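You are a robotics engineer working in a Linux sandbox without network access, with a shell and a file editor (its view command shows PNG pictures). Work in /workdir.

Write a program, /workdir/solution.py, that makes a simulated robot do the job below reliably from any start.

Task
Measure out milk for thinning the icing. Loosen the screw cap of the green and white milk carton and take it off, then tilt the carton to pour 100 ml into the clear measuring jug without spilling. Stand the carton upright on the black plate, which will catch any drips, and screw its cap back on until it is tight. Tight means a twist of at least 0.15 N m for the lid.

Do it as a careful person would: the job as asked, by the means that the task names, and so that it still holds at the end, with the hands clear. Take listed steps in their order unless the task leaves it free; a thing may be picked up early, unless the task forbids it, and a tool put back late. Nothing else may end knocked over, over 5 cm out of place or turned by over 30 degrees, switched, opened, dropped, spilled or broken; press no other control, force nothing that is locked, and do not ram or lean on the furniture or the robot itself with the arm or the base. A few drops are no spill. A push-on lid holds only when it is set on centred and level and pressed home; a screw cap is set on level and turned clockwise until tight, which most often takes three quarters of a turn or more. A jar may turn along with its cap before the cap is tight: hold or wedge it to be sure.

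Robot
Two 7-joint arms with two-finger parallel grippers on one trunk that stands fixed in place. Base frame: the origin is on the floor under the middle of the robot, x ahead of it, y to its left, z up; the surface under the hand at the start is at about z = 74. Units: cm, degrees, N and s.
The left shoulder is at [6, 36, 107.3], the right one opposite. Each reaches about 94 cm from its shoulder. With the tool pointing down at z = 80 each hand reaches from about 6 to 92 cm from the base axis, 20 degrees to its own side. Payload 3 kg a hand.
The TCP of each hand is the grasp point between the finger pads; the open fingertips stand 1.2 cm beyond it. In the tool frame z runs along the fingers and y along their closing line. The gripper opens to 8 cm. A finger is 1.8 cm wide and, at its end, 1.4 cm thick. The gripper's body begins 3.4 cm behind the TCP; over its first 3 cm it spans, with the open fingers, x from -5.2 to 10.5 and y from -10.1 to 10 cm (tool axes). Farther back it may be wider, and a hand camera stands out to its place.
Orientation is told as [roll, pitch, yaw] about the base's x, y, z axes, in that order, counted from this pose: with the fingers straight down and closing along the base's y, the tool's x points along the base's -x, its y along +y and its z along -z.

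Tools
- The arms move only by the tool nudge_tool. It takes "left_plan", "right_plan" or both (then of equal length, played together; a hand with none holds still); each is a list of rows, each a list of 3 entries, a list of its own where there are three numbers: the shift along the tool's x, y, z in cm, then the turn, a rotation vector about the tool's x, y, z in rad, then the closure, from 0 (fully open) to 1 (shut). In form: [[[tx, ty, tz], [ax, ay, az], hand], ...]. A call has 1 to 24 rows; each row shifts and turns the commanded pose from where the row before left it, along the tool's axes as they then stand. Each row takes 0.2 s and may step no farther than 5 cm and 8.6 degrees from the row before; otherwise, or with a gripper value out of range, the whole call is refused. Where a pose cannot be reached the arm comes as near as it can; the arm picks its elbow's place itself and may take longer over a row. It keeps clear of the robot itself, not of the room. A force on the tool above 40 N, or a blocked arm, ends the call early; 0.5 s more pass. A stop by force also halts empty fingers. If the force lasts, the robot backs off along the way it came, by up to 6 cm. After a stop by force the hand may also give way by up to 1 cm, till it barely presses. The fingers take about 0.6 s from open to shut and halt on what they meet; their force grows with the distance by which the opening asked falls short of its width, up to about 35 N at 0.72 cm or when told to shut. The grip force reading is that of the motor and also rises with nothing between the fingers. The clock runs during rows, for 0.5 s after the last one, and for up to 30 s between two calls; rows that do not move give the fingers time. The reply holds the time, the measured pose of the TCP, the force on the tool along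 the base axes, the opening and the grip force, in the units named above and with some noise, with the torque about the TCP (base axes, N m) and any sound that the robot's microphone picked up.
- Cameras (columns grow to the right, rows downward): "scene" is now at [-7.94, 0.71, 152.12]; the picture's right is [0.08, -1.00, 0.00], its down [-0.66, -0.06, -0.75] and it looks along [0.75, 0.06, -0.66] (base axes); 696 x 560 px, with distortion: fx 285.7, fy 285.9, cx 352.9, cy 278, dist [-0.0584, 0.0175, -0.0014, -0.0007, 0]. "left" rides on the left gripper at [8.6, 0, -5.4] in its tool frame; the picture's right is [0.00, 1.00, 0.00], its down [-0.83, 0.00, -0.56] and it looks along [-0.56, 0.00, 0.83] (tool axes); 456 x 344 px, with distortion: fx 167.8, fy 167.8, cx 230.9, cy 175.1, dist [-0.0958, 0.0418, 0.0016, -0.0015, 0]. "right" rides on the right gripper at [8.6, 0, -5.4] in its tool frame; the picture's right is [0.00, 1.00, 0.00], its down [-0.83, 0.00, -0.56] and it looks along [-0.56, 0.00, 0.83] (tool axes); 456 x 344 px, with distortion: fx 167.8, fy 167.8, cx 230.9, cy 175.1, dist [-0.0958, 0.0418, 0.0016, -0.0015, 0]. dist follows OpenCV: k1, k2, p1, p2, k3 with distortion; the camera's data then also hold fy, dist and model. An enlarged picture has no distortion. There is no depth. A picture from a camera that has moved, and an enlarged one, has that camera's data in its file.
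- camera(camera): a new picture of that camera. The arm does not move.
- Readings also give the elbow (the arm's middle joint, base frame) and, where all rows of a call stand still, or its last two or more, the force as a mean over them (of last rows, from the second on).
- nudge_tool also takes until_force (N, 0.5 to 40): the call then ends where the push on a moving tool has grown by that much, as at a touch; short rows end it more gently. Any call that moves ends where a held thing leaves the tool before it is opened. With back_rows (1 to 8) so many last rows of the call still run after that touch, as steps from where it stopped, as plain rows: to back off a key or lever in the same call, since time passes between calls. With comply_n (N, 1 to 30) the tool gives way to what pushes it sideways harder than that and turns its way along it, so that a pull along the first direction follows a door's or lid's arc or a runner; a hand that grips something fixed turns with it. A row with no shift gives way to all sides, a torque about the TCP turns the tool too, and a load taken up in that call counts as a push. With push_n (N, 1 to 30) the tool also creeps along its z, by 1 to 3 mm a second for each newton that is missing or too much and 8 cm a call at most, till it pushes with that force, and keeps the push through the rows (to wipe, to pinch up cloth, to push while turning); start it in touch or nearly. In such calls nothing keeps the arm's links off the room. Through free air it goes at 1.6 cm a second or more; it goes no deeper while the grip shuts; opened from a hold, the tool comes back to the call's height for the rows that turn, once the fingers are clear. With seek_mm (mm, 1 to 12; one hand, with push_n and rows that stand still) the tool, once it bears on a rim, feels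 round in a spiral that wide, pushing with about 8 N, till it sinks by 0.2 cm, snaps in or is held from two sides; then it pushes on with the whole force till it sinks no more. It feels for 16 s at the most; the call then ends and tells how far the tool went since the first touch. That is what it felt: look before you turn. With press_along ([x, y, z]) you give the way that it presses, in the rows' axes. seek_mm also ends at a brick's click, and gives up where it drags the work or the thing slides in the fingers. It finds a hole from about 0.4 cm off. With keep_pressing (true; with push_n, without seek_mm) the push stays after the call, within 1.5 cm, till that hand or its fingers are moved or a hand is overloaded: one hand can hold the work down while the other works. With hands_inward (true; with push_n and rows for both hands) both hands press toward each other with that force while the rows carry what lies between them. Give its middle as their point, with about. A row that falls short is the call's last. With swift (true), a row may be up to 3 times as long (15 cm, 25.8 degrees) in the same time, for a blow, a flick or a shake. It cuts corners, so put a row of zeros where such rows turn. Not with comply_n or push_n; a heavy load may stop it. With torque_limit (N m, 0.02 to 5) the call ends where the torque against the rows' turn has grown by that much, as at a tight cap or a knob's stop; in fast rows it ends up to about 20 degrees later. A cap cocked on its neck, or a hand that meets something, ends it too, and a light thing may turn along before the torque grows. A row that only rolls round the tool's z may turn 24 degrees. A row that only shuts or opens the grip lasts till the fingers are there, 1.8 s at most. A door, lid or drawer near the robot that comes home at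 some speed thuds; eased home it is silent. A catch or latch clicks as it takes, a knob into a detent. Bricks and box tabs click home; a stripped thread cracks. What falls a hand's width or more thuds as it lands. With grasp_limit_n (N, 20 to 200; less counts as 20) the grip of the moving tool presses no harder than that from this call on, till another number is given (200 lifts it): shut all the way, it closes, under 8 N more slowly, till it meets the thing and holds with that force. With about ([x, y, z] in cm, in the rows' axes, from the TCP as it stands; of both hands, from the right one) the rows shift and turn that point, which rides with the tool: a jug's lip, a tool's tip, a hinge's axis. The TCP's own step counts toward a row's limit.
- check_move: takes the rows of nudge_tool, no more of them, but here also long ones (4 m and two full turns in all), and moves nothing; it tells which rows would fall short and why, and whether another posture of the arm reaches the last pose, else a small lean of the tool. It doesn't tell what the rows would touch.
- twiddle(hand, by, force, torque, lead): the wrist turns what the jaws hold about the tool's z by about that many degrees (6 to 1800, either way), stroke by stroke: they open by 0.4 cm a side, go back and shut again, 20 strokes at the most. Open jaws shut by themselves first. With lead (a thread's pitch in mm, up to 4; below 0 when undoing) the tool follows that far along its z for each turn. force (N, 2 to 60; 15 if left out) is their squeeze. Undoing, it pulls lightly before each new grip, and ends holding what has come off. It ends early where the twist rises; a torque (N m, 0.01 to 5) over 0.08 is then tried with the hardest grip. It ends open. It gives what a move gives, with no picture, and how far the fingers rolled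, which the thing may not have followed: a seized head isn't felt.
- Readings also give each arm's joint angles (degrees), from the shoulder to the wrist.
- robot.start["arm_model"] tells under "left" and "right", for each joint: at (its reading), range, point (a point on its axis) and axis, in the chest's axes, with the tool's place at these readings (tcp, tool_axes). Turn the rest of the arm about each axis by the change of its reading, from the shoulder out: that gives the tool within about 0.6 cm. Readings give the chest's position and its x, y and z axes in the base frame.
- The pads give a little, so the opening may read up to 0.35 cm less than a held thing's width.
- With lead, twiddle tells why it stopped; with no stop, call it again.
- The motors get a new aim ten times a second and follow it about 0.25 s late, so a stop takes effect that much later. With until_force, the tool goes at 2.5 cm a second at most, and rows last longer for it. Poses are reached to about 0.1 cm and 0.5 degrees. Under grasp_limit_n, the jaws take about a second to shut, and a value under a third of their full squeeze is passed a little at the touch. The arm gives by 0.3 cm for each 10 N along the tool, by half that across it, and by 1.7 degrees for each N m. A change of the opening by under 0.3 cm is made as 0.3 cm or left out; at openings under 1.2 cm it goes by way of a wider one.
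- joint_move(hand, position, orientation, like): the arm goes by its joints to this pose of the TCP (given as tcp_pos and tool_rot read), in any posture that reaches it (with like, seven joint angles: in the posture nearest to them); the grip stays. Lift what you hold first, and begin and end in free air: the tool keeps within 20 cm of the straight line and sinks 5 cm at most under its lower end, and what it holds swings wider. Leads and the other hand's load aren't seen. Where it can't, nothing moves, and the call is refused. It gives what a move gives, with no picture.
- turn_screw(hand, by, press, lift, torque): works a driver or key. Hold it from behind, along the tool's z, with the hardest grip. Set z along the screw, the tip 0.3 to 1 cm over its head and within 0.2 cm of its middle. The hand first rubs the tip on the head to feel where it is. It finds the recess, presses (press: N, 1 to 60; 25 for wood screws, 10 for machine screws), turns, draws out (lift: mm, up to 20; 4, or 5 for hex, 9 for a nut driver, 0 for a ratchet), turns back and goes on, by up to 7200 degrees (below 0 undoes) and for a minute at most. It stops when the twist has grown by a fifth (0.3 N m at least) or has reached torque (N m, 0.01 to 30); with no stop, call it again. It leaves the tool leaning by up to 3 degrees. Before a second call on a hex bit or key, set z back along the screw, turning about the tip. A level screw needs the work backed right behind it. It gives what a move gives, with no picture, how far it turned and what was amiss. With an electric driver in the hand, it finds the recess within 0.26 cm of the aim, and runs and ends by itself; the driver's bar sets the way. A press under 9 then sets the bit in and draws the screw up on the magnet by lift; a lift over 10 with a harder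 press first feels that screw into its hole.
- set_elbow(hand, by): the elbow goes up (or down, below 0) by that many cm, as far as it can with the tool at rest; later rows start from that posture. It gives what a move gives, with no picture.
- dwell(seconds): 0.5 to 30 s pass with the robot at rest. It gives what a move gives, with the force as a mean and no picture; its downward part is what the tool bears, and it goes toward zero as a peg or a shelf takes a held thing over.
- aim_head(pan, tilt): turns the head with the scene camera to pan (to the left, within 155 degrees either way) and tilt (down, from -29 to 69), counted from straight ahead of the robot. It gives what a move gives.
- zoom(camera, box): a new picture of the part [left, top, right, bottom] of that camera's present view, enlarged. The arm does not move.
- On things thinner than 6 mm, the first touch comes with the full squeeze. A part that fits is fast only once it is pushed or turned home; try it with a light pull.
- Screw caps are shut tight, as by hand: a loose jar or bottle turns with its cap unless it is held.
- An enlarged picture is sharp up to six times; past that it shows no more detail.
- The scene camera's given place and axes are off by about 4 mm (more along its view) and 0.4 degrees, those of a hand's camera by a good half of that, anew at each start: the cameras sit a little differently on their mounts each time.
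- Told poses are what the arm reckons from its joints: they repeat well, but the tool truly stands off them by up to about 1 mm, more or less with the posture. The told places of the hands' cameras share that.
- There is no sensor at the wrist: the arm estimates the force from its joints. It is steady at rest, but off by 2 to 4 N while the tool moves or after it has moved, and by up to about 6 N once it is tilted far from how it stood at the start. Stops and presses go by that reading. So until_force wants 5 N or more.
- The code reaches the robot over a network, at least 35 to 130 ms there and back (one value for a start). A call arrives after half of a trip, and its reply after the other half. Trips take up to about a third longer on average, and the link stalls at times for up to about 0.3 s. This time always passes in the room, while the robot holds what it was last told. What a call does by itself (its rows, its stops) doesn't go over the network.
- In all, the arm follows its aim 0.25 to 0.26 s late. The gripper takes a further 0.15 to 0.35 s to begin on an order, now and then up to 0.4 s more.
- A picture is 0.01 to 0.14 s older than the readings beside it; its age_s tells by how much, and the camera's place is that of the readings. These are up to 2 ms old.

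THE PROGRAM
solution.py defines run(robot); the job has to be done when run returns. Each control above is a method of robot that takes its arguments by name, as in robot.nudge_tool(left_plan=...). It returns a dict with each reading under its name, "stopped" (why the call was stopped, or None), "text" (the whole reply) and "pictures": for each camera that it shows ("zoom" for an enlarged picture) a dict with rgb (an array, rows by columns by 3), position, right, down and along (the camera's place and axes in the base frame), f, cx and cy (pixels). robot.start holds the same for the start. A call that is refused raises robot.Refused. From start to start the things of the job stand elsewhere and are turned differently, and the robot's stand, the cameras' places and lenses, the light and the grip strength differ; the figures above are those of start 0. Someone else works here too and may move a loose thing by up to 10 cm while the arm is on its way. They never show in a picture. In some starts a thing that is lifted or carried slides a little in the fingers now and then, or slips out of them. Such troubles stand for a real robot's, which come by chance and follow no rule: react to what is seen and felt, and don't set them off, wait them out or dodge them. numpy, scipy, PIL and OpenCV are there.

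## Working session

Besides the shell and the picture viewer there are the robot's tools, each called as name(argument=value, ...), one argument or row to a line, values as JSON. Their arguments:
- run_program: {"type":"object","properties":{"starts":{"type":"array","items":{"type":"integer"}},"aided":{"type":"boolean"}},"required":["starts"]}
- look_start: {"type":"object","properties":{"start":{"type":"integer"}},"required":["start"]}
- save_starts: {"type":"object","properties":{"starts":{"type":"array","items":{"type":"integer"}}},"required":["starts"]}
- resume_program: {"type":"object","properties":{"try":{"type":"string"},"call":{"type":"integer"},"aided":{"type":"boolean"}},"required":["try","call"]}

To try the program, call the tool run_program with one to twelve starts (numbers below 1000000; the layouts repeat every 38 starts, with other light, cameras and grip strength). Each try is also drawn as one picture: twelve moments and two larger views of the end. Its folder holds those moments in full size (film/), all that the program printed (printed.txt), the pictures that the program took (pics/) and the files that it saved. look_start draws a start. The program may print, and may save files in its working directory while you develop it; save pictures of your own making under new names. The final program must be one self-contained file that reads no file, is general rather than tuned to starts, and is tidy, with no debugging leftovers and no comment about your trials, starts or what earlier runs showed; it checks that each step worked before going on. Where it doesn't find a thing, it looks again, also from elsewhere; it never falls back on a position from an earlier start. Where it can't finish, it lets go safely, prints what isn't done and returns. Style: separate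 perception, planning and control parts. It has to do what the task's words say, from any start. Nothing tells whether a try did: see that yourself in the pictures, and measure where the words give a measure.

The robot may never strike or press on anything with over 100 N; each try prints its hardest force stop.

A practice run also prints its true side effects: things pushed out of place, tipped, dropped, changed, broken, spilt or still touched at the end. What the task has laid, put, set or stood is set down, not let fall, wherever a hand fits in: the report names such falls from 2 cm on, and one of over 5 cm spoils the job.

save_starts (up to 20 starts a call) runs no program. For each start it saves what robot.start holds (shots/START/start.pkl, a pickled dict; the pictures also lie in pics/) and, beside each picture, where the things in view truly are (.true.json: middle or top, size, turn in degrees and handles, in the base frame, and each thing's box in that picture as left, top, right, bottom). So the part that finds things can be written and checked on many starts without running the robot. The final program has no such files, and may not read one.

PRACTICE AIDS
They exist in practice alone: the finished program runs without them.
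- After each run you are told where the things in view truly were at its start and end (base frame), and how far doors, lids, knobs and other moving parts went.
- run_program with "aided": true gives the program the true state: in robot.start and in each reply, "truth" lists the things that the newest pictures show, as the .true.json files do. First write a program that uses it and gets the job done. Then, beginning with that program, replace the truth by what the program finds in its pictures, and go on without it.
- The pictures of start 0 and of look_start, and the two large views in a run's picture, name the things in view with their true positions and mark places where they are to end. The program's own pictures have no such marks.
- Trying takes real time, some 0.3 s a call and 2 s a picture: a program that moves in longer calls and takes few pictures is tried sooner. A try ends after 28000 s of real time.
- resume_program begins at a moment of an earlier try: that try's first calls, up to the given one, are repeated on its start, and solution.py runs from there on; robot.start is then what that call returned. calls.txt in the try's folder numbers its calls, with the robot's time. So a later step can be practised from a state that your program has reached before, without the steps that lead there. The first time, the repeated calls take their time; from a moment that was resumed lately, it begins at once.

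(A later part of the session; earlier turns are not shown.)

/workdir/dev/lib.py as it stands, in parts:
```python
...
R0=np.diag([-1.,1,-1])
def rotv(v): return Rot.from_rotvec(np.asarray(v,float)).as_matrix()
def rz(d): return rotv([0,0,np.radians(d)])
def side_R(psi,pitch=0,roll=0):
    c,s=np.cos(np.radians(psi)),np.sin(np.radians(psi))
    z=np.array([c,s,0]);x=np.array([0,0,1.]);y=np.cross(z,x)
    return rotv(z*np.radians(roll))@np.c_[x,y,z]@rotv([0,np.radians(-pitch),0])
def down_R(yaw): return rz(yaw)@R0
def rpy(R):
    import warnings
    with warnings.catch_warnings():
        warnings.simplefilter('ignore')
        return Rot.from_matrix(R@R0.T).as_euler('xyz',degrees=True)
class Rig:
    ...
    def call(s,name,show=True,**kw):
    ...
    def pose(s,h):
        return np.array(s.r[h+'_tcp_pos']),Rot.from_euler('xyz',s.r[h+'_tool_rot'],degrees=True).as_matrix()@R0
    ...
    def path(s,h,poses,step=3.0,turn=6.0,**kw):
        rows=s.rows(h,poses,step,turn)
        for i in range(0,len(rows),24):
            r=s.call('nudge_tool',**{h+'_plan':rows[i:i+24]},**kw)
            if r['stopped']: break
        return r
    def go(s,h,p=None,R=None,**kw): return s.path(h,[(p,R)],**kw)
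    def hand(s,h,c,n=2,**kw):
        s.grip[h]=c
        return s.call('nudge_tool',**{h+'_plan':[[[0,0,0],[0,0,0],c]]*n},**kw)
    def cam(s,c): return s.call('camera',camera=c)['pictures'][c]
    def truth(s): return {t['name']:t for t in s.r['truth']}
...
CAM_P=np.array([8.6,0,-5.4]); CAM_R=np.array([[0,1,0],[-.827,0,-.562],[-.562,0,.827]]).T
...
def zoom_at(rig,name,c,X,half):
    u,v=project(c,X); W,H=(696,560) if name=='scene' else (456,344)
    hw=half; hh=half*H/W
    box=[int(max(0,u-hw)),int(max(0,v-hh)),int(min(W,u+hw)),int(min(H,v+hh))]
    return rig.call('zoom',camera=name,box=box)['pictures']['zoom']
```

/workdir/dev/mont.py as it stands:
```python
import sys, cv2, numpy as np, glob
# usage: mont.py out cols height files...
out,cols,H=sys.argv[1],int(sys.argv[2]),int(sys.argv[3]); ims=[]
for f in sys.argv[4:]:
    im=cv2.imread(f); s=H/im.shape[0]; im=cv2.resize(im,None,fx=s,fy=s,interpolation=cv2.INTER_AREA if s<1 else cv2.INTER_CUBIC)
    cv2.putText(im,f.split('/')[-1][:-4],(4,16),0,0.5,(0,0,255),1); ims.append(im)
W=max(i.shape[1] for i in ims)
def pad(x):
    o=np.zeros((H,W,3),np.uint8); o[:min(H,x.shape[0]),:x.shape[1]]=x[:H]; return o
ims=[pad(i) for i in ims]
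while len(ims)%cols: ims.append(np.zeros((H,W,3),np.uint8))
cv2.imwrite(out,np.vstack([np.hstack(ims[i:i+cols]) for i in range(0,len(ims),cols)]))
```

View /workdir/tmp/a.png

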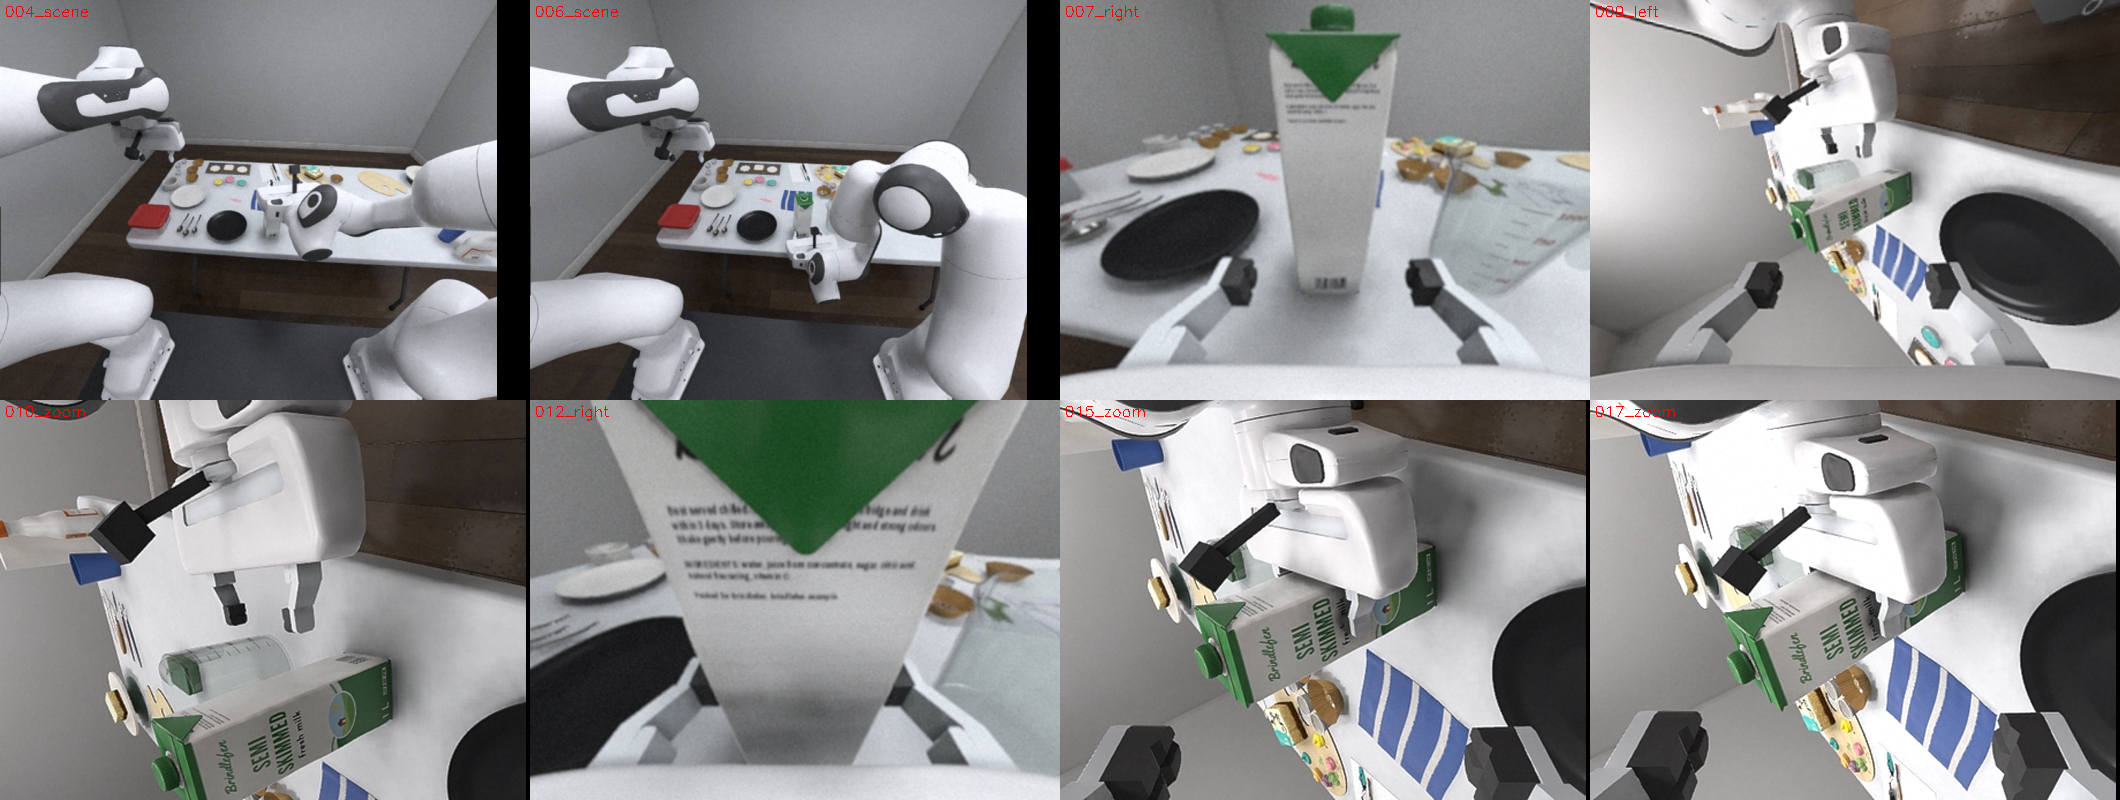

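```bash
cd /workdir; cat > dev/e2.py <<'EOF'
def run(robot):
    g=Rig(robot); T=g.truth()
    C=np.array(T['milk carton']['centre']); psi=13
    u=np.array([np.cos(np.radians(psi)),np.sin(np.radians(psi)),0])
    g.go('left',[45,35,120])
    pre=np.r_[C[:2],112]-u*10
    g.call('joint_move',hand='right',position=pre.tolist(),orientation=rpy(side_R(psi)).tolist(),like=[40,10,0,125,-150,60,-15])
    g.go('right',np.r_[C[:2],85]-u*10,side_R(psi))
    g.go('right',np.r_[C[:2],85]-u*0.5,side_R(psi),step=1.5)
    g.hand('right',1,n=4)
    def show():
        T=g.truth(); print('  TRUTH',[(k,{a:b for a,b in T[k].items() if a not in('name','size','box','handles')}) for k in T if k in('milk carton','lid','measuring jug') or 'milk' in k])
    g.path('left',[([C[0],C[1],112],down_R(-90))])
    g.cam('left'); show()
    g.go('left',[C[0],C[1],97.7],down_R(-90),step=1.5)
    g.cam('left')
    g.hand('left',1,n=4)
    zoom_at(g,'scene',robot.start['pictures']['scene'],[C[0],C[1],97],45); show()
    for i in range(8):
        g.call('nudge_tool',left_plan=[[[0,0,-0.008],[0,0,-np.radians(10)],1]]*3+[[[0,0,0],[0,0,0],1]]*2)
        print('     R', g.r['right_ft_force'],g.r['right_moment'], g.r["left joints allow a turn about the tool's z of"])
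        show()
    zoom_at(g,'scene',robot.start['pictures']['scene'],[C[0],C[1],97],45); show()
EOF
cat dev/lib.py dev/e2.py > solution.py
```

```text
(no output)
```

run_program(
  starts=[0],
  aided=true,
)

```text
start 0: the program ran to its end; ended at 32 s after 20 calls; force stops 0; side effects: milk is still touched; milk/cap is still touched; picture: runs/005_start0/film.png
truly, at the start (base frame, cm): milk carton middle [56.0, -3.6, 85.6], turned 13.0 degrees; measuring jug middle [60.8, -22.5, 81.2], turned -93.0 degrees; side plate middle [57.7, 18.1, 75.0], turned -179.0 degrees; lid middle [56.0, -3.6, 97.1], turned 13.0 degrees
truly, at the end (base frame, cm): milk carton middle [56.0, -3.6, 85.7], turned 13.0 degrees; measuring jug middle [60.8, -22.5, 81.2], turned -93.0 degrees; side plate middle [57.7, 18.1, 75.0], turned -179.0 degrees; lid middle [56.0, -3.6, 97.3], turned -154.0 degrees; wiping cloth middle [79.2, -1.3, 74.1], its own corners [[87.6, -10.2, 74.2], [88.1, 6.7, 74.2], [71.3, 7.4, 74.1], [70.8, -9.5, 74.1]], 100% lying open; baking case of sugar pearls middle [86.2, -16.7, 75.5], turned 90.0 degrees; baking case of rainbow sprinkles middle [82.4, -24.7, 75.5], turned 90.0 degrees; teaspoon middle [58.0, 33.5, 74.7], turned -180.0 degrees; portion cup of gold sugar shapes middle [93.4, -18.3, 75.5], turned 90.0 degrees; teaspoon middle [56.2, 37.1, 74.7], turned 178.0 degrees; portion cup of black sugar middle [89.7, -26.7, 75.5], turned 90.0 degrees; portion cup of pink sugar crystals middle [92.5, -22.8, 75.5], turned 90.0 degrees; pan of teal food paint middle [93.4, 15.0, 74.7], turned 78.0 degrees
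ton', {'centre': [56.0, -3.6, 85.6], 'yaw': 13.0, 'tilt': 0, 'foot_top_z': [74.0, 97.3]}), ('measuring jug', {'centre': [60.8, -22.5, 81.2], 'yaw': -93.0, 'tilt': 0, 'foot_top_z': [74.0, 88.5]}), ('lid', {'centre': [56.0, -3.6, 97.3], 'yaw': 163.0, 'tilt': 0, 'foot_top_z': [96.7, 97.8]})]
nudge_tool t 30.2 left [56.01, -3.59, 97.98] [0.0, 0.2, 90.0] q [67.8, 24.0, -32.9, 104.2, 15.6, 56.2, 118.4] F [1.89, -1.63, -0.63] M [0.06, 0.24, -0.01] o 2.62 35.0 
     R [0.6, -1.8, -0.3] [0.13, 0.17, -0.11] [340.0, 0.0]
  TRUTH [('milk carton', {'centre': [56.0, -3.6, 85.6], 'yaw': 13.0, 'tilt': 0, 'foot_top_z': [74.0, 97.3]}), ('measuring jug', {'centre': [60.8, -22.5, 81.2], 'yaw': -93.0, 'tilt': 0, 'foot_top_z': [74.0, 88.5]}), ('lid', {'centre': [56.0, -3.6, 97.3], 'yaw': -167.0, 'tilt': 0, 'foot_top_z': [96.7, 97.9]})]
nudge_tool t 31.3 left [56.01, -3.56, 98.0] [-0.1, 0.2, 103.4] q [91.2, 37.8, -62.8, 102.7, 37.6, 63.3, 118.7] F [3.1, -1.5, 3.3] M [0.07, 0.31, 0.07] o 2.62 35.2 
   >> ['left hand out of reach, approached as far as the arm can: row 2 (row 2: the arm would meet the other arm; short by 0.0 cm and 7.0 degrees)']
     R [-0.4, -1.0, -0.1] [0.21, 0.18, -0.17] [350.0, 0.0]
  TRUTH [('milk carton', {'centre': [56.0, -3.6, 85.7], 'yaw': 13.0, 'tilt': 0, 'foot_top_z': [74.0, 97.3]}), ('measuring jug', {'centre': [60.8, -22.5, 81.2], 'yaw': -93.0, 'tilt': 0, 'foot_top_z': [74.0, 88.5]}), ('lid', {'centre': [56.0, -3.6, 97.3], 'yaw': -154.0, 'tilt': 0, 'foot_top_z': [96.8, 97.9]})]
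nudge_tool t 32.1 left [56.02, -3.56, 98.0] [-0.1, 0.2, 103.4] q [91.2, 37.8, -62.7, 102.6, 37.6, 63.3, 118.7] F [2.8, -1.0, 1.2] M [0.09, 0.29, 0.07] o 2.62 34.9 
   >> ['left hand out of reach, approached as far as the arm can: row 1 (row 1: the arm would meet the other arm; short by 0.0 cm and 10.0 degrees)']
     R [-1.6, -1.5, 0.0] [0.19, 0.32, -0.16] [350.0, 0.0]
  TRUTH [('milk carton', {'centre': [56.0, -3.6, 85.7], 'yaw': 13.0, 'tilt': 0, 'foot_top_z': [74.0, 97.3]}), ('measuring jug', {'centre': [60.8, -22.5, 81.2], 'yaw': -93.0, 'tilt': 0, 'foot_top_z': [74.0, 88.5]}), ('lid', {'centre': [56.0, -3.6, 97.3], 'yaw': -154.0, 'tilt': 0, 'foot_top_z': [96.8, 97.9]})]
  TRUTH [('milk carton', {'centre': [56.0, -3.6, 85.7], 'yaw': 13.0, 'tilt': 0, 'foot_top_z': [74.0, 97.3]}), ('measuring jug', {'centre': [60.8, -22.5, 81.2], 'yaw': -93.0, 'tilt': 0, 'foot_top_z': [74.0, 88.5]}), ('lid', {'centre': [56.0, -3.6, 97.3], 'yaw': -154.0, 'tilt': 0, 'foot_top_z': [96.8, 97.9]})]
```

```bash
cd /workdir; sed -e "s/('measuring jug[^)]*),//" runs/005_start0/printed.txt | cut -c1-240; python3 dev/mont.py tmp/a.png 4 400 $(ls runs/005_start0/pics/*.png | tail -n +4); cat runs/005_start0/calls.txt | tr '\n' ';'
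```

```text
nudge_tool t 1.6 left [45.01, 35.02, 119.99] [-0.1, -0.1, -0.1] q [1.5, -30.7, -0.1, 129.9, 0.0, 80.6, 1.4] F [2.7, -0.6, 0.3] M [0.11, 0.21, 0.14] o 8.01 0.1 
joint_move t 5.6 right [46.23, -5.88, 111.98] [48.7, 89.9, -118.1] q [41.2, -21.5, 3.9, 154.1, -137.3, 50.5, -28.8] F [-0.3, -1.7, -0.3] M [0.27, 0.25, -0.09] o 8.01 0.2 
nudge_tool t 8.0 right [46.33, -5.75, 84.96] [-133.7, 90.0, 58.9] q [44.5, 27.5, 6.1, 149.4, -142.8, 89.2, -4.1] F [-1.3, -1.6, -0.4] M [0.17, 0.33, -0.18] o 8.01 0.1 
nudge_tool t 10.0 right [55.48, -3.7, 85.02] [-131.7, 90.0, 61.5] q [40.6, 32.2, 1.4, 136.0, -150.8, 80.1, -6.3] F [-0.4, -3.2, 0.5] M [0.06, 0.24, -0.04] o 8.01 0.1 
nudge_tool t 11.6 right [55.49, -3.72, 85.05] [-142.2, 90.0, 51.0] q [40.6, 32.2, 1.4, 136.0, -150.9, 80.0, -6.3] F [-0.02, -2.18, 0.67] M [0.07, 0.3, -0.14] o 6.83 34.8 
nudge_tool t 15.5 left [55.99, -3.62, 112.02] [0.0, 0.1, -90.1] q [24.2, 15.0, 16.2, 92.2, -4.4, 73.6, -48.9] F [0.7, 1.4, 0.2] M [-0.19, 0.05, 0.18] o 8.01 0.1 
  TRUTH [('milk carton', {'centre': [56.0, -3.6, 85.6], 'yaw': 13.0, 'tilt': 0, 'foot_top_z': [74.0, 97.3]}),  ('lid', {'centre': [56.0, -3.6, 97.1], 'yaw': 13.0, 'tilt': 0, 'foot_top_z': [96.5, 97.6]})]
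nudge_tool t 18.2 left [56.01, -3.58, 97.78] [0.0, 0.1, -90.0] q [24.3, 21.5, 15.5, 104.5, -7.0, 55.1, -47.2] F [1.6, 1.3, -0.3] M [-0.2, 0.12, -0.02] o 8.01 0.1 
nudge_tool t 20.3 left [56.0, -3.58, 97.78] [0.0, 0.1, -90.0] q [24.3, 21.4, 15.6, 104.5, -6.9, 55.1, -47.2] F [1.38, 1.12, -0.71] M [-0.19, 0.12, -0.02] o 2.62 34.7 
  TRUTH [('milk carton', {'centre': [56.0, -3.6, 85.6], 'yaw': 13.0, 'tilt': 0, 'foot_top_z': [74.0, 97.3]}),  ('lid', {'centre': [56.0, -3.6, 97.1], 'yaw': 13.0, 'tilt': 0, 'foot_top_z': [96.5, 97.7]})]
nudge_tool t 22.0 left [55.99, -3.58, 97.81] [-0.1, 0.1, -60.1] q [27.8, 21.1, 11.7, 104.5, -5.1, 55.1, -18.5] F [0.01, 0.69, -0.34] M [-0.08, 0.0, 0.14] o 2.62 35.0 
     R [0.1, -1.9, -0.1] [0.09, 0.19, -0.08] [220.0, -140.0]
  TRUTH [('milk carton', {'centre': [56.0, -3.6, 85.6], 'yaw': 13.0, 'tilt': 0, 'foot_top_z': [74.0, 97.3]}),  ('lid', {'centre': [56.0, -3.6, 97.1], 'yaw': 43.0, 'tilt': 0, 'foot_top_z': [96.6, 97.7]})]
nudge_tool t 23.6 left [56.0, -3.58, 97.86] [-0.1, 0.1, -30.1] q [31.3, 20.8, 7.8, 104.5, -3.3, 55.0, 10.4] F [2.43, 1.09, -0.34] M [-0.09, 0.17, 0.01] o 2.62 35.1 
     R [0.0, -1.8, 0.1] [0.1, 0.2, -0.09] [250.0, -110.0]
  TRUTH [('milk carton', {'centre': [56.0, -3.6, 85.6], 'yaw': 13.0, 'tilt': 0, 'foot_top_z': [74.0, 97.3]}),  ('lid', {'centre': [56.0, -3.6, 97.2], 'yaw': 73.0, 'tilt': 0, 'foot_top_z': [96.6, 97.7]})]
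nudge_tool t 25.2 left [55.99, -3.59, 97.89] [-0.1, 0.1, 0.0] q [34.7, 20.7, 4.0, 104.6, -1.5, 54.8, 39.4] F [2.0, 1.56, 0.12] M [-0.21, 0.15, 0.23] o 2.62 34.7 
     R [0.2, -2.1, 0.1] [0.08, 0.2, -0.05] [280.0, -80.0]
  TRUTH [('milk carton', {'centre': [56.0, -3.6, 85.6], 'yaw': 13.0, 'tilt': 0, 'foot_top_z': [74.0, 97.3]}),  ('lid', {'centre': [56.0, -3.6, 97.2], 'yaw': 103.0, 'tilt': 0, 'foot_top_z': [96.6, 97.8]})]
nudge_tool t 26.9 left [56.02, -3.62, 97.92] [-0.1, 0.1, 29.8] q [38.1, 20.6, 0.2, 104.6, 0.1, 54.8, 68.1] F [2.07, -0.15, 0.19] M [0.01, 0.21, 0.02] o 2.62 35.2 
     R [0.1, -1.8, -0.1] [0.08, 0.17, -0.11] [310.0, -50.0]
  TRUTH [('milk carton', {'centre': [56.0, -3.6, 85.6], 'yaw': 13.0, 'tilt': 0, 'foot_top_z': [74.0, 97.3]}),  ('lid', {'centre': [56.0, -3.6, 97.2], 'yaw': 133.0, 'tilt': 0, 'foot_top_z': [96.7, 97.8]})]
nudge_tool t 28.5 left [56.02, -3.63, 97.96] [-0.1, 0.2, 59.9] q [41.6, 20.6, -3.6, 104.6, 1.7, 54.7, 97.2] F [0.24, -0.33, -0.74] M [0.01, 0.01, 0.1] o 2.62 35.3 
     R [0.2, -1.9, 0.0] [0.08, 0.2, -0.11] [340.0, -20.0]
  TRUTH [('milk carton', {'centre': [56.0, -3.6, 85.6], 'yaw': 13.0, 'tilt': 0, 'foot_top_z': [74.0, 97.3]}),  ('lid', {'centre': [56.0, -3.6, 97.3], 'yaw': 163.0, 'tilt': 0, 'foot_top_z': [96.7, 97.8]})]
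nudge_tool t 30.2 left [56.01, -3.59, 97.98] [0.0, 0.2, 90.0] q [67.8, 24.0, -32.9, 104.2, 15.6, 56.2, 118.4] F [1.89, -1.63, -0.63] M [0.06, 0.24, -0.01] o 2.62 35.0 
     R [0.6, -1.8, -0.3] [0.13, 0.17, -0.11] [340.0, 0.0]
  TRUTH [('milk carton', {'centre': [56.0, -3.6, 85.6], 'yaw': 13.0, 'tilt': 0, 'foot_top_z': [74.0, 97.3]}),  ('lid', {'centre': [56.0, -3.6, 97.3], 'yaw': -167.0, 'tilt': 0, 'foot_top_z': [96.7, 97.9]})]
nudge_tool t 31.3 left [56.01, -3.56, 98.0] [-0.1, 0.2, 103.4] q [91.2, 37.8, -62.8, 102.7, 37.6, 63.3, 118.7] F [3.1, -1.5, 3.3] M [0.07, 0.31, 0.07] o 2.62 35.2 
   >> ['left hand out of reach, approached as far as the arm can: row 2 (row 2: the arm would meet the other arm; short by 0.0 cm and 7.0 degrees)']
     R [-0.4, -1.0, -0.1] [0.21, 0.18, -0.17] [350.0, 0.0]
  TRUTH [('milk carton', {'centre': [56.0, -3.6, 85.7], 'yaw': 13.0, 'tilt': 0, 'foot_top_z': [74.0, 97.3]}),  ('lid', {'centre': [56.0, -3.6, 97.3], 'yaw': -154.0, 'tilt': 0, 'foot_top_z': [96.8, 97.9]})]
nudge_tool t 32.1 left [56.02, -3.56, 98.0] [-0.1, 0.2, 103.4] q [91.2, 37.8, -62.7, 102.6, 37.6, 63.3, 118.7] F [2.8, -1.0, 1.2] M [0.09, 0.29, 0.07] o 2.62 34.9 
   >> ['left hand out of reach, approached as far as the arm can: row 1 (row 1: the arm would meet the other arm; short by 0.0 cm and 10.0 degrees)']
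     R [-1.6, -1.5, 0.0] [0.19, 0.32, -0.16] [350.0, 0.0]
  TRUTH [('milk carton', {'centre': [56.0, -3.6, 85.7], 'yaw': 13.0, 'tilt': 0, 'foot_top_z': [74.0, 97.3]}),  ('lid', {'centre': [56.0, -3.6, 97.3], 'yaw': -154.0, 'tilt': 0, 'foot_top_z': [96.8, 97.9]})]
  TRUTH [('milk carton', {'centre': [56.0, -3.6, 85.7], 'yaw': 13.0, 'tilt': 0, 'foot_top_z': [74.0, 97.3]}),  ('lid', {'centre': [56.0, -3.6, 97.3], 'yaw': -154.0, 'tilt': 0, 'foot_top_z': [96.8, 97.9]})]
1 1.6 s nudge_tool;2 5.6 s joint_move;3 8.0 s nudge_tool;4 10.0 s nudge_tool;5 11.6 s nudge_tool;6 15.5 s nudge_tool;7 15.6 s camera;8 18.2 s nudge_tool;9 18.3 s camera;10 20.3 s nudge_tool;11 20.4 s zoom;12 22.0 s nudge_tool;13 23.6 s nudge_tool;14 25.2 s nudge_tool;15 26.9 s nudge_tool;16 28.5 s nudge_tool;17 30.2 s nudge_tool;18 31.3 s nudge_tool;19 32.1 s nudge_tool;20 32.2 s zoom;
```

View /workdir/tmp/a.png

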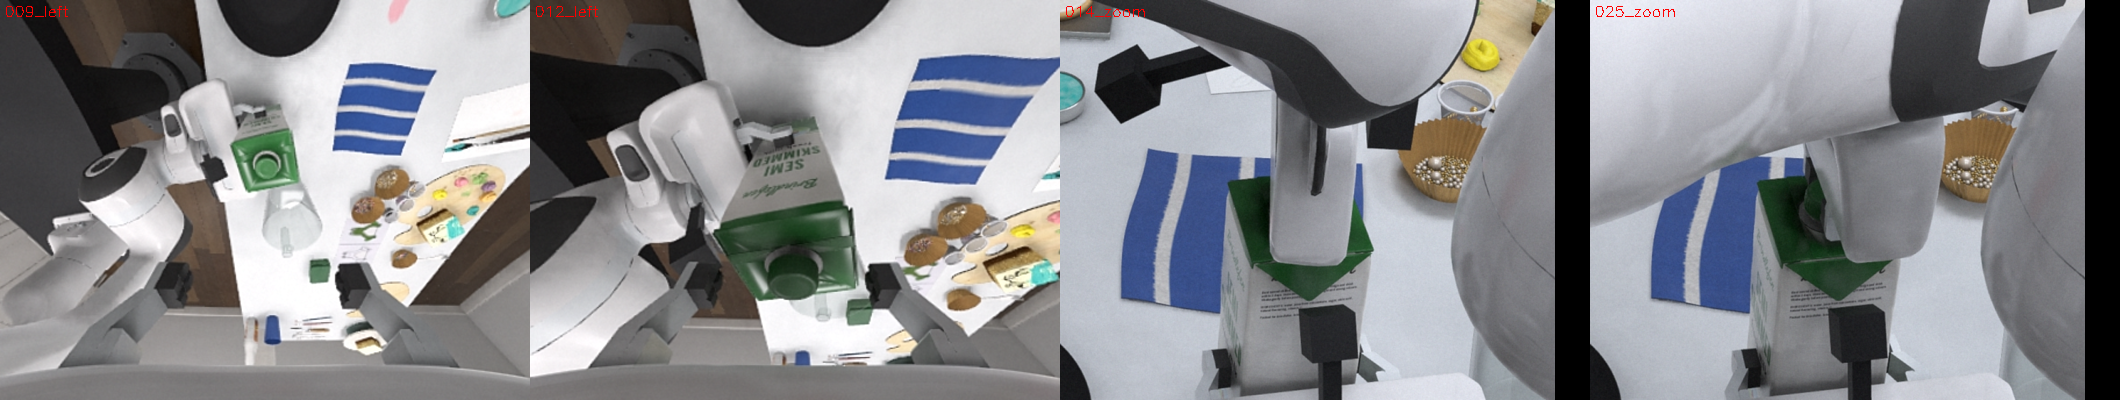

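```bash
cd /workdir; cat >> dev/lib.py <<'EOF'
def show(g):
    T=g.truth(); print('  TRUTH',[(k,[b for a,b in T[k].items() if a not in('name','size','box','handles')]) for k in T if k in('milk carton','lid') or 'milk' in k], {k:v for k,v in T.get('measuring jug',{}).items() if k not in('name','size','box','handles','yaw','tilt','foot_top_z')})
EOF
cat > dev/e3.py <<'EOF'
def run(robot):
    g=Rig(robot); g.grip={'left':1,'right':1}
    r=g.call('twiddle',hand='left',by=-720,force=35,lead=-3)
    print(r['text']); show(g)
    p,R=g.pose('left')
    g.go('left',p+[0,0,5],step=1)
    g.cam('left'); show(g)
    print('end')
EOF
cat dev/lib.py dev/e3.py > solution.py
```

```text
(no output)
```

resume_program(
  try="005_start0",
  call=10,
  aided=true,
)

```text
start 0: the program ran to its end; ended at 52 s after 3 calls; force stops 0; side effects: milk is still touched; milk/cap is still touched; picture: runs/006_start0/film.png
truly, at the start (base frame, cm): milk carton middle [56.0, -3.6, 85.6], turned 13.0 degrees; measuring jug middle [60.8, -22.5, 81.2], turned -93.0 degrees; side plate middle [57.7, 18.1, 75.0], turned -179.0 degrees; lid middle [56.0, -3.6, 97.1], turned 13.0 degrees
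truly, at the end (base frame, cm): milk carton middle [56.0, -3.6, 85.6], turned 13.0 degrees; measuring jug middle [60.8, -22.5, 81.2], turned -93.0 degrees; side plate middle [57.7, 18.1, 75.0], turned -179.0 degrees; lid middle [56.0, -3.6, 102.9], turned -16.0 degrees; wiping cloth middle [79.2, -1.3, 74.1], its own corners [[87.6, -10.2, 74.2], [88.1, 6.7, 74.2], [71.3, 7.4, 74.1], [70.8, -9.5, 74.1]], 100% lying open; baking case of sugar pearls middle [86.2, -16.7, 75.5], turned 90.0 degrees; baking case of rainbow sprinkles middle [82.4, -24.7, 75.5], turned 90.0 degrees; teaspoon middle [58.0, 33.5, 74.7], turned -180.0 degrees; portion cup of gold sugar shapes middle [93.4, -18.3, 75.5], turned 90.0 degrees; teaspoon middle [56.2, 37.1, 74.7], turned 178.0 degrees; portion cup of black sugar middle [89.7, -26.7, 75.5], turned 90.0 degrees; portion cup of pink sugar crystals middle [92.5, -22.8, 75.5], turned 90.0 degrees; pan of teal food paint middle [93.4, 15.0, 74.7], turned 78.0 degrees
twiddle t 49.8 left [55.98, -3.63, 98.62] [0.0, 0.2, 60.3] q [40.0, 20.1, -1.8, 104.2, 1.0, 55.6, 98.0] F [0.3, 0.6, -1.1] M [-0.16, 0.17, 0.19] o 2.62 35.1 it has come off its thread and is still held
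   >> ['fingers rolled: -331.0', 'strokes: 4', 'stopped: it has come off its thread and is still held']
time_s: 49.8
left_tcp_pos: [55.98, -3.63, 98.62]
left_tool_rot: [0.0, 0.2, 60.3]
left_ft_force: [0.3, 0.6, -1.1]
left_moment: [-0.16, 0.17, 0.19]
left_opening: 2.62
left_grip_force: 35.1
left_joint angles: [40.0, 20.1, -1.8, 104.2, 1.0, 55.6, 98.0]
left_elbow: [20.4, 24.2, 134.12]
right_tcp_pos: [55.49, -3.74, 85.06]
right_tool_rot: [-165.5, 90.0, 27.6]
right_ft_force: [-0.1, -3.0, -0.9]
right_moment: [0.11, 0.09, -0.04]
right_opening: 6.83
right_grip_force: 35.0
right_joint angles: [40.6, 32.2, 1.4, 136.0, -150.9, 80.2, -6.3]
right_elbow: [23.9, -20.3, 129.6]
chest position: [0.0, 0.01, 107.29]
chest axes: [[1.0, 0.0, 0.0], [0.0, 1.0, 0.0], [0.0, 0.0, 1.0]]
head pan, tilt: [4.8, 41.5]
fingers rolled: -331.0
strokes: 4
stopped: it has come off its thread and is still held
  TRUTH [('milk carton', [[56.0, -3.6, 85.6], 13.0, 0, [74.0, 97.3]]), ('lid', [[56.0, -3.7, 97.9], -16.0, 0, [97.4, 98.5]])] {'centre': [60.8, -22.5, 81.2]}
nudge_tool t 51.4 left [55.97, -3.61, 103.55] [0.0, 0.2, 60.3] q [39.9, 17.2, -1.8, 100.9, 0.8, 61.9, 98.1] F [1.2, 1.9, -0.9] M [-0.34, 0.01, 0.19] o 2.62 34.6 
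  TRUTH [('milk carton', [[56.0, -3.6, 85.6], 13.0, 0, [74.0, 97.3]]), ('lid', [[56.0, -3.6, 102.9], -16.0, 0, [102.4, 103.5]])] {'centre': [60.8, -22.5, 81.2]}
end
```

```bash
cd /workdir; cat >> dev/lib.py <<'EOF'
def look_R(cam_pos,target,off=20):
    """tool pose (x down) whose camera sees target 'off' degrees above the image centre row"""
    d=np.array(target,float)-cam_pos; yaw=np.degrees(np.arctan2(d[1],d[0])); el=np.degrees(np.arctan2(d[2],np.hypot(*d[:2])))
    pitch=90+el-34.2+off
    R=rz(yaw)@rotv([0,-np.radians(pitch),0])@R0
    return np.array(cam_pos)-R@CAM_P,R
EOF
cat > dev/e4.py <<'EOF'
def run(robot):
    g=Rig(robot); g.grip={'left':1,'right':1}
    J=np.array([60.9,-20.8,74.])
    g.path('left',[([50,15,110],down_R(0))])
    g.call('dwell',seconds=1)
    p,R=g.pose('right'); g.go('right',p+[0,0,3],step=1); g.call('dwell',seconds=1)
    g.go('right',p+[0,0,20],step=2); g.call('dwell',seconds=1)
    psi=-25; L=np.array([12.3,-1.2,0.5])
    d=np.array([np.cos(np.radians(psi+90)),np.sin(np.radians(psi+90)),0])
    def pp(th):
        R=side_R(psi,0,-th); z=np.interp(th,[0,40,60,80,90],[114,108,103,100,99])
        return np.r_[(J-d*1.5)[:2],z]-R@L,R
    g.path('right',[pp(0)],step=2,turn=4)
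    cp=np.array([52,18,88.]); p,R=look_R(cp,J+[0,0,2],5); g.path('left',[(p+[0,0,8],R),(p,R)])
    c=g.cam('left')
    zoom_at(g,'left',c,J+[0,0,2],40)
    g.path('right',[pp(t) for t in range(4,50,4)],step=2,turn=4)
    for th in range(50,92,2):
        g.path('right',[pp(th)],step=2,turn=0.7); g.call('dwell',seconds=1)
        zoom_at(g,'left',c,J+[0,0,13],85)
        show(g)
    zoom_at(g,'left',c,J+[0,0,2],40)
    zoom_at(g,'scene',robot.start['pictures']['scene'] if 'scene' in robot.start['pictures'] else g.cam('scene'),J+[0,0,8],55)
    print('end')
EOF
cat dev/lib.py dev/e4.py > solution.py; cat runs/006_start0/calls.txt | tail -4
```

```text
10 20.3 s nudge_tool
11 49.8 s twiddle
12 51.4 s nudge_tool
13 51.5 s camera
```

resume_program(
  try="006_start0",
  call=13,
  aided=true,
)

```text
start 0: the program ran to its end; ended at 137 s after 77 calls; force stops 0; side effects: milk tipped; milk is still touched; milk/cap is still touched; picture: runs/007_start0/film.png
truly, at the start (base frame, cm): milk carton middle [56.0, -3.6, 85.6], turned 13.0 degrees; measuring jug middle [60.8, -22.5, 81.2], turned -93.0 degrees; side plate middle [57.7, 18.1, 75.0], turned -179.0 degrees; lid middle [56.0, -3.6, 97.1], turned 13.0 degrees
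truly, at the end (base frame, cm): milk carton middle [55.2, -33.5, 100.2], turned -30.0 degrees; measuring jug middle [60.7, -21.3, 81.2], turned -91.0 degrees; side plate middle [57.7, 18.1, 75.0], turned -179.0 degrees; lid middle [54.3, 7.6, 89.5], turned -159.0 degrees; teaspoon middle [58.0, 33.5, 74.7], turned -180.0 degrees; wiping cloth middle [79.2, -1.3, 74.1], its own corners [[87.6, -10.2, 74.2], [88.1, 6.7, 74.2], [71.3, 7.4, 74.1], [70.8, -9.5, 74.1]], 100% lying open; teaspoon middle [56.2, 37.1, 74.7], turned 178.0 degrees; table sponge middle [73.7, -51.5, 75.6]; teaspoon middle [58.4, 40.7, 74.7], turned 176.0 degrees; baking case of rainbow sprinkles middle [82.4, -24.7, 75.5], turned 90.0 degrees; frog pattern card middle [85.5, -40.0, 74.0], its own corners [[92.5, -50.8, 74.0], [92.6, -29.2, 74.0], [78.6, -29.2, 74.0], [78.5, -50.8, 74.0]], 100% lying open; pan of teal food paint middle [93.4, 15.0, 74.7], turned 78.0 degrees; baking case of sugar pearls middle [86.2, -16.7, 75.5], turned 90.0 degrees; portion cup of black sugar middle [89.7, -26.7, 75.5], turned 90.0 degrees
14] [-0.5, -44.1, -76.7] q [49.3, 14.6, -24.3, 132.9, 89.5, 38.2, -127.2] F [1.03, -1.35, -1.25] M [0.04, 0.04, -0.22] o 2.6 35.0 
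dwell t 127.7 right [54.52, -33.16, 99.53] [89.9, 6.1, -115.0] q [25.8, -3.4, -8.2, 158.4, -134.6, 72.1, -101.7] F [-2.04, -1.19, -9.84] M [0.32, 0.31, 0.09] o 6.82 35.0 
  TRUTH [('milk carton', [[55.0, -33.5, 99.5], -30.0, 84, [94.8, 104.2]]), ('lid', [[54.3, 7.6, 89.5], -159.0, 44, [88.0, 91.0]])] {'centre': [60.7, -21.3, 81.2]}
nudge_tool t 129.2 right [54.64, -33.22, 99.75] [89.9, 4.0, -114.9] q [25.7, -3.6, -8.2, 158.3, -134.8, 71.9, -104.1] F [-1.9, -1.1, -8.4] M [0.31, 0.58, -0.05] o 6.82 35.0 
dwell t 130.8 left [54.22, 8.19, 90.14] [-0.5, -44.1, -76.7] q [49.3, 14.6, -24.3, 132.9, 89.5, 38.2, -127.2] F [1.06, -1.37, -1.28] M [0.04, 0.04, -0.22] o 2.6 35.3 
dwell t 130.8 right [54.64, -33.21, 99.76] [89.9, 4.0, -114.9] q [25.7, -3.6, -8.2, 158.3, -134.8, 71.9, -104.1] F [-2.03, -1.09, -8.18] M [0.31, 0.57, -0.07] o 6.82 35.3 
  TRUTH [('milk carton', [[55.1, -33.5, 99.7], -29.0, 86, [95.4, 104.0]]), ('lid', [[54.3, 7.6, 89.5], -159.0, 44, [88.0, 91.0]])] {'centre': [60.7, -21.3, 81.2]}
nudge_tool t 132.1 right [54.54, -33.05, 99.98] [90.4, 1.9, -114.9] q [25.8, -3.9, -7.9, 158.5, -134.5, 72.4, -106.3] F [-2.0, -0.1, -7.5] M [0.38, 0.6, -0.15] o 6.82 34.7 
dwell t 133.7 left [54.22, 8.18, 90.14] [-0.5, -44.1, -76.7] q [49.3, 14.6, -24.3, 132.9, 89.5, 38.2, -127.2] F [1.09, -1.18, -1.14] M [-0.03, -0.01, -0.25] o 2.6 35.0 
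dwell t 133.7 right [54.55, -33.05, 99.97] [90.4, 1.9, -114.9] q [25.8, -3.9, -7.9, 158.5, -134.5, 72.4, -106.3] F [-2.03, -0.02, -7.44] M [0.38, 0.6, -0.16] o 6.82 34.9 
  TRUTH [('milk carton', [[55.0, -33.4, 100.0], -30.0, 88, [96.1, 103.8]]), ('lid', [[54.3, 7.6, 89.5], -159.0, 44, [88.0, 91.0]])] {'centre': [60.7, -21.3, 81.2]}
nudge_tool t 135.0 right [54.67, -33.14, 100.2] [89.9, 0.2, -114.9] q [25.5, -4.4, -8.0, 158.3, -134.7, 71.4, -108.4] F [-1.4, -0.9, -7.9] M [0.17, 0.49, -0.04] o 6.82 35.3 
dwell t 136.6 left [54.22, 8.19, 90.14] [-0.5, -44.1, -76.7] q [49.3, 14.6, -24.3, 132.9, 89.5, 38.2, -127.2] F [1.58, -1.26, -1.15] M [-0.05, 0.06, -0.38] o 2.6 35.2 
dwell t 136.6 right [54.67, -33.15, 100.21] [90.0, 0.2, -114.9] q [25.5, -4.4, -8.0, 158.3, -134.7, 71.4, -108.4] F [-1.44, -0.91, -7.62] M [0.16, 0.5, -0.03] o 6.82 34.7 
  TRUTH [('milk carton', [[55.2, -33.5, 100.2], -30.0, 90, [96.7, 103.7]]), ('lid', [[54.3, 7.6, 89.5], -159.0, 44, [88.0, 91.0]])] {'centre': [60.7, -21.3, 81.2]}
end
```

```bash
cd /workdir; grep -v ' left ' runs/007_start0/printed.txt | grep -v TRUTH | grep -v '^nudge_tool t \(7[3-9]\|[89].\|1..\)\.' | cut -c1-200; grep TRUTH runs/007_start0/printed.txt | sed -n '1p;3p;6p;9p' | cut -c1-200; ls runs/007_start0/pics/*.png | wc -l; python3 dev/mont.py tmp/a.png 6 260 $(ls runs/007_start0/pics/*.png | tail -n 24)
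```

```text
dwell t 56.0 right [55.48, -3.75, 85.06] [-163.7, 90.0, 29.4] q [40.6, 32.2, 1.4, 136.0, -150.9, 80.1, -6.3] F [0.33, -3.06, -0.91] M [0.09, 0.09, -0.02] o 6.83 34.7 
nudge_tool t 57.2 right [55.4, -3.81, 87.98] [-7.7, 90.0, -174.6] q [40.4, 27.0, 1.3, 138.1, -150.7, 77.0, -7.8] F [-0.6, -2.1, -10.7] M [0.28, 0.37, -0.26] o 6.83 35.8 
dwell t 58.8 right [55.41, -3.78, 88.01] [-35.0, 90.0, 158.1] q [40.5, 27.0, 1.3, 138.0, -150.7, 77.1, -7.8] F [-0.64, -2.04, -10.72] M [0.28, 0.37, -0.27] o 6.83 34.9 
nudge_tool t 61.2 right [55.52, -3.74, 105.04] [-55.0, 90.0, 138.1] q [38.6, 1.1, 1.0, 141.1, -147.8, 56.8, -19.0] F [0.1, -2.0, -9.3] M [0.09, 0.41, -0.22] o 6.82 34.9 
dwell t 62.8 right [55.52, -3.74, 105.03] [-50.4, 90.0, 142.6] q [38.6, 1.2, 1.0, 141.2, -147.8, 56.8, -19.0] F [-0.73, -1.59, -10.1] M [0.12, 0.39, -0.15] o 6.82 35.0 
nudge_tool t 65.4 right [59.42, -23.11, 101.78] [-34.8, 90.0, 120.5] q [32.1, 4.3, -3.5, 144.4, -122.3, 71.7, -25.9] F [-1.2, -0.2, -10.9] M [0.21, 0.53, -0.18] o 6.82 35.3 
dwell t 77.1 right [55.54, -31.16, 98.54] [90.2, 40.1, -114.9] q [28.1, 0.9, -7.3, 155.5, -131.8, 73.8, -67.2] F [-2.16, -0.86, -9.42] M [0.5, 0.61, -0.03] o 6.82 34.9 
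dwell t 80.2 right [55.34, -31.35, 98.39] [89.9, 37.9, -115.0] q [27.9, 0.7, -7.4, 155.9, -132.1, 73.7, -69.2] F [-1.48, -1.16, -8.93] M [0.42, 0.63, 0.1] o 6.82 35.7 
dwell t 83.1 right [55.28, -31.63, 98.19] [89.8, 36.0, -115.6] q [27.8, 1.0, -7.5, 155.9, -131.8, 73.8, -70.9] F [-0.07, -1.21, -10.25] M [0.32, 0.43, 0.08] o 6.82 35.0 
dwell t 86.0 right [55.32, -31.82, 98.13] [90.1, 34.0, -114.9] q [27.6, 1.1, -7.7, 156.1, -132.8, 74.1, -72.5] F [-0.97, -1.9, -9.2] M [0.37, 0.52, 0.04] o 6.82 34.6 
dwell t 88.9 right [55.12, -31.93, 97.98] [90.1, 32.1, -114.9] q [27.5, 1.1, -7.7, 156.5, -133.0, 74.2, -74.1] F [-1.78, -1.38, -10.41] M [0.57, 0.54, 0.06] o 6.82 35.1 
dwell t 92.0 right [55.07, -32.22, 97.91] [89.8, 29.7, -115.0] q [27.3, 0.9, -7.9, 156.6, -133.4, 73.9, -76.4] F [-0.91, -0.85, -9.43] M [0.49, 0.61, 0.06] o 6.82 35.2 
dwell t 95.0 right [54.92, -32.28, 97.99] [90.1, 27.9, -114.8] q [27.3, 0.7, -7.9, 156.9, -133.5, 74.3, -78.0] F [-1.3, -0.5, -8.87] M [0.5, 0.53, -0.11] o 6.82 34.9 
dwell t 97.9 right [54.96, -32.46, 98.05] [90.2, 26.2, -114.9] q [27.1, 0.6, -8.0, 157.0, -133.7, 74.2, -79.7] F [-1.4, -0.59, -10.19] M [0.42, 0.47, -0.05] o 6.82 34.8 
dwell t 101.0 right [54.85, -32.65, 98.23] [90.0, 24.2, -115.0] q [26.9, -0.1, -8.1, 157.3, -133.9, 73.7, -82.0] F [-1.22, -0.76, -10.1] M [0.37, 0.51, -0.01] o 6.82 35.0 
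dwell t 104.2 right [54.8, -32.68, 98.32] [90.0, 21.7, -115.0] q [26.9, -0.3, -8.1, 157.5, -133.9, 73.8, -84.6] F [-2.53, -1.26, -9.51] M [0.51, 0.46, 0.07] o 6.82 35.2 
dwell t 107.1 right [54.71, -32.8, 98.35] [90.2, 20.0, -114.9] q [26.7, -0.5, -8.1, 157.7, -134.1, 73.9, -86.1] F [-1.21, -0.46, -9.6] M [0.51, 0.51, -0.05] o 6.82 34.6 
dwell t 110.0 right [54.71, -32.83, 98.57] [89.9, 17.9, -115.0] q [26.6, -1.1, -8.2, 157.7, -134.2, 73.3, -88.8] F [-1.48, 0.11, -9.8] M [0.42, 0.37, -0.26] o 6.82 35.1 
dwell t 112.8 right [54.73, -32.93, 98.64] [89.7, 16.0, -115.0] q [26.4, -1.3, -8.2, 157.7, -134.3, 72.9, -90.7] F [-2.63, -0.95, -8.66] M [0.45, 0.58, 0.07] o 6.82 35.1 
dwell t 115.8 right [54.6, -33.12, 98.83] [90.3, 14.3, -115.3] q [26.4, -1.5, -8.1, 158.1, -134.1, 73.7, -92.5] F [-0.86, -0.75, -9.93] M [0.43, 0.48, -0.01] o 6.82 35.0 
dwell t 118.9 right [54.68, -33.07, 98.92] [89.9, 12.0, -115.0] q [26.2, -1.9, -8.2, 158.0, -134.6, 72.8, -95.0] F [-0.24, -0.92, -9.05] M [0.5, 0.54, -0.06] o 6.82 34.7 
dwell t 121.8 right [54.59, -33.02, 99.07] [89.9, 9.9, -115.0] q [26.2, -2.3, -8.1, 158.2, -134.4, 72.7, -97.3] F [-1.39, -0.55, -9.44] M [0.36, 0.53, -0.05] o 6.82 34.7 
dwell t 124.7 right [54.62, -33.14, 99.23] [90.1, 7.8, -114.9] q [26.0, -2.5, -8.2, 158.2, -134.7, 72.7, -99.4] F [-1.87, -1.54, -8.73] M [0.42, 0.57, 0.02] o 6.82 34.8 
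dwell t 127.7 right [54.52, -33.16, 99.53] [89.9, 6.1, -115.0] q [25.8, -3.4, -8.2, 158.4, -134.6, 72.1, -101.7] F [-2.04, -1.19, -9.84] M [0.32, 0.31, 0.09] o 6.82 35.0 
dwell t 130.8 right [54.64, -33.21, 99.76] [89.9, 4.0, -114.9] q [25.7, -3.6, -8.2, 158.3, -134.8, 71.9, -104.1] F [-2.03, -1.09, -8.18] M [0.31, 0.57, -0.07] o 6.82 35.3 
dwell t 133.7 right [54.55, -33.05, 99.97] [90.4, 1.9, -114.9] q [25.8, -3.9, -7.9, 158.5, -134.5, 72.4, -106.3] F [-2.03, -0.02, -7.44] M [0.38, 0.6, -0.16] o 6.82 34.9 
dwell t 136.6 right [54.67, -33.15, 100.21] [90.0, 0.2, -114.9] q [25.5, -4.4, -8.0, 158.3, -134.7, 71.4, -108.4] F [-1.44, -0.91, -7.62] M [0.16, 0.5, -0.03] o 6.82 34.7 
end
  TRUTH [('milk carton', [[56.0, -31.5, 98.5], -28.0, 50, [88.2, 108.8]]), ('lid', [[54.3, 7.6, 89.5], -159.0, 44, [88.0, 91.0]])] {'centre': [60.7, -21.3, 81.2]}
  TRUTH [('milk carton', [[55.8, -32.0, 98.1], -29.0, 54, [88.3, 107.9]]), ('lid', [[54.3, 7.6, 89.5], -159.0, 44, [88.0, 91.0]])] {'centre': [60.7, -21.3, 81.2]}
  TRUTH [('milk carton', [[55.6, -32.5, 97.8], -29.0, 60, [88.9, 106.7]]), ('lid', [[54.3, 7.6, 89.5], -159.0, 44, [88.0, 91.0]])] {'centre': [60.7, -21.3, 81.2]}
  TRUTH [('milk carton', [[55.3, -33.0, 98.2], -29.0, 66, [90.1, 106.2]]), ('lid', [[54.3, 7.6, 89.5], -159.0, 44, [88.0, 91.0]])] {'centre': [60.7, -21.3, 81.2]}
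27
```

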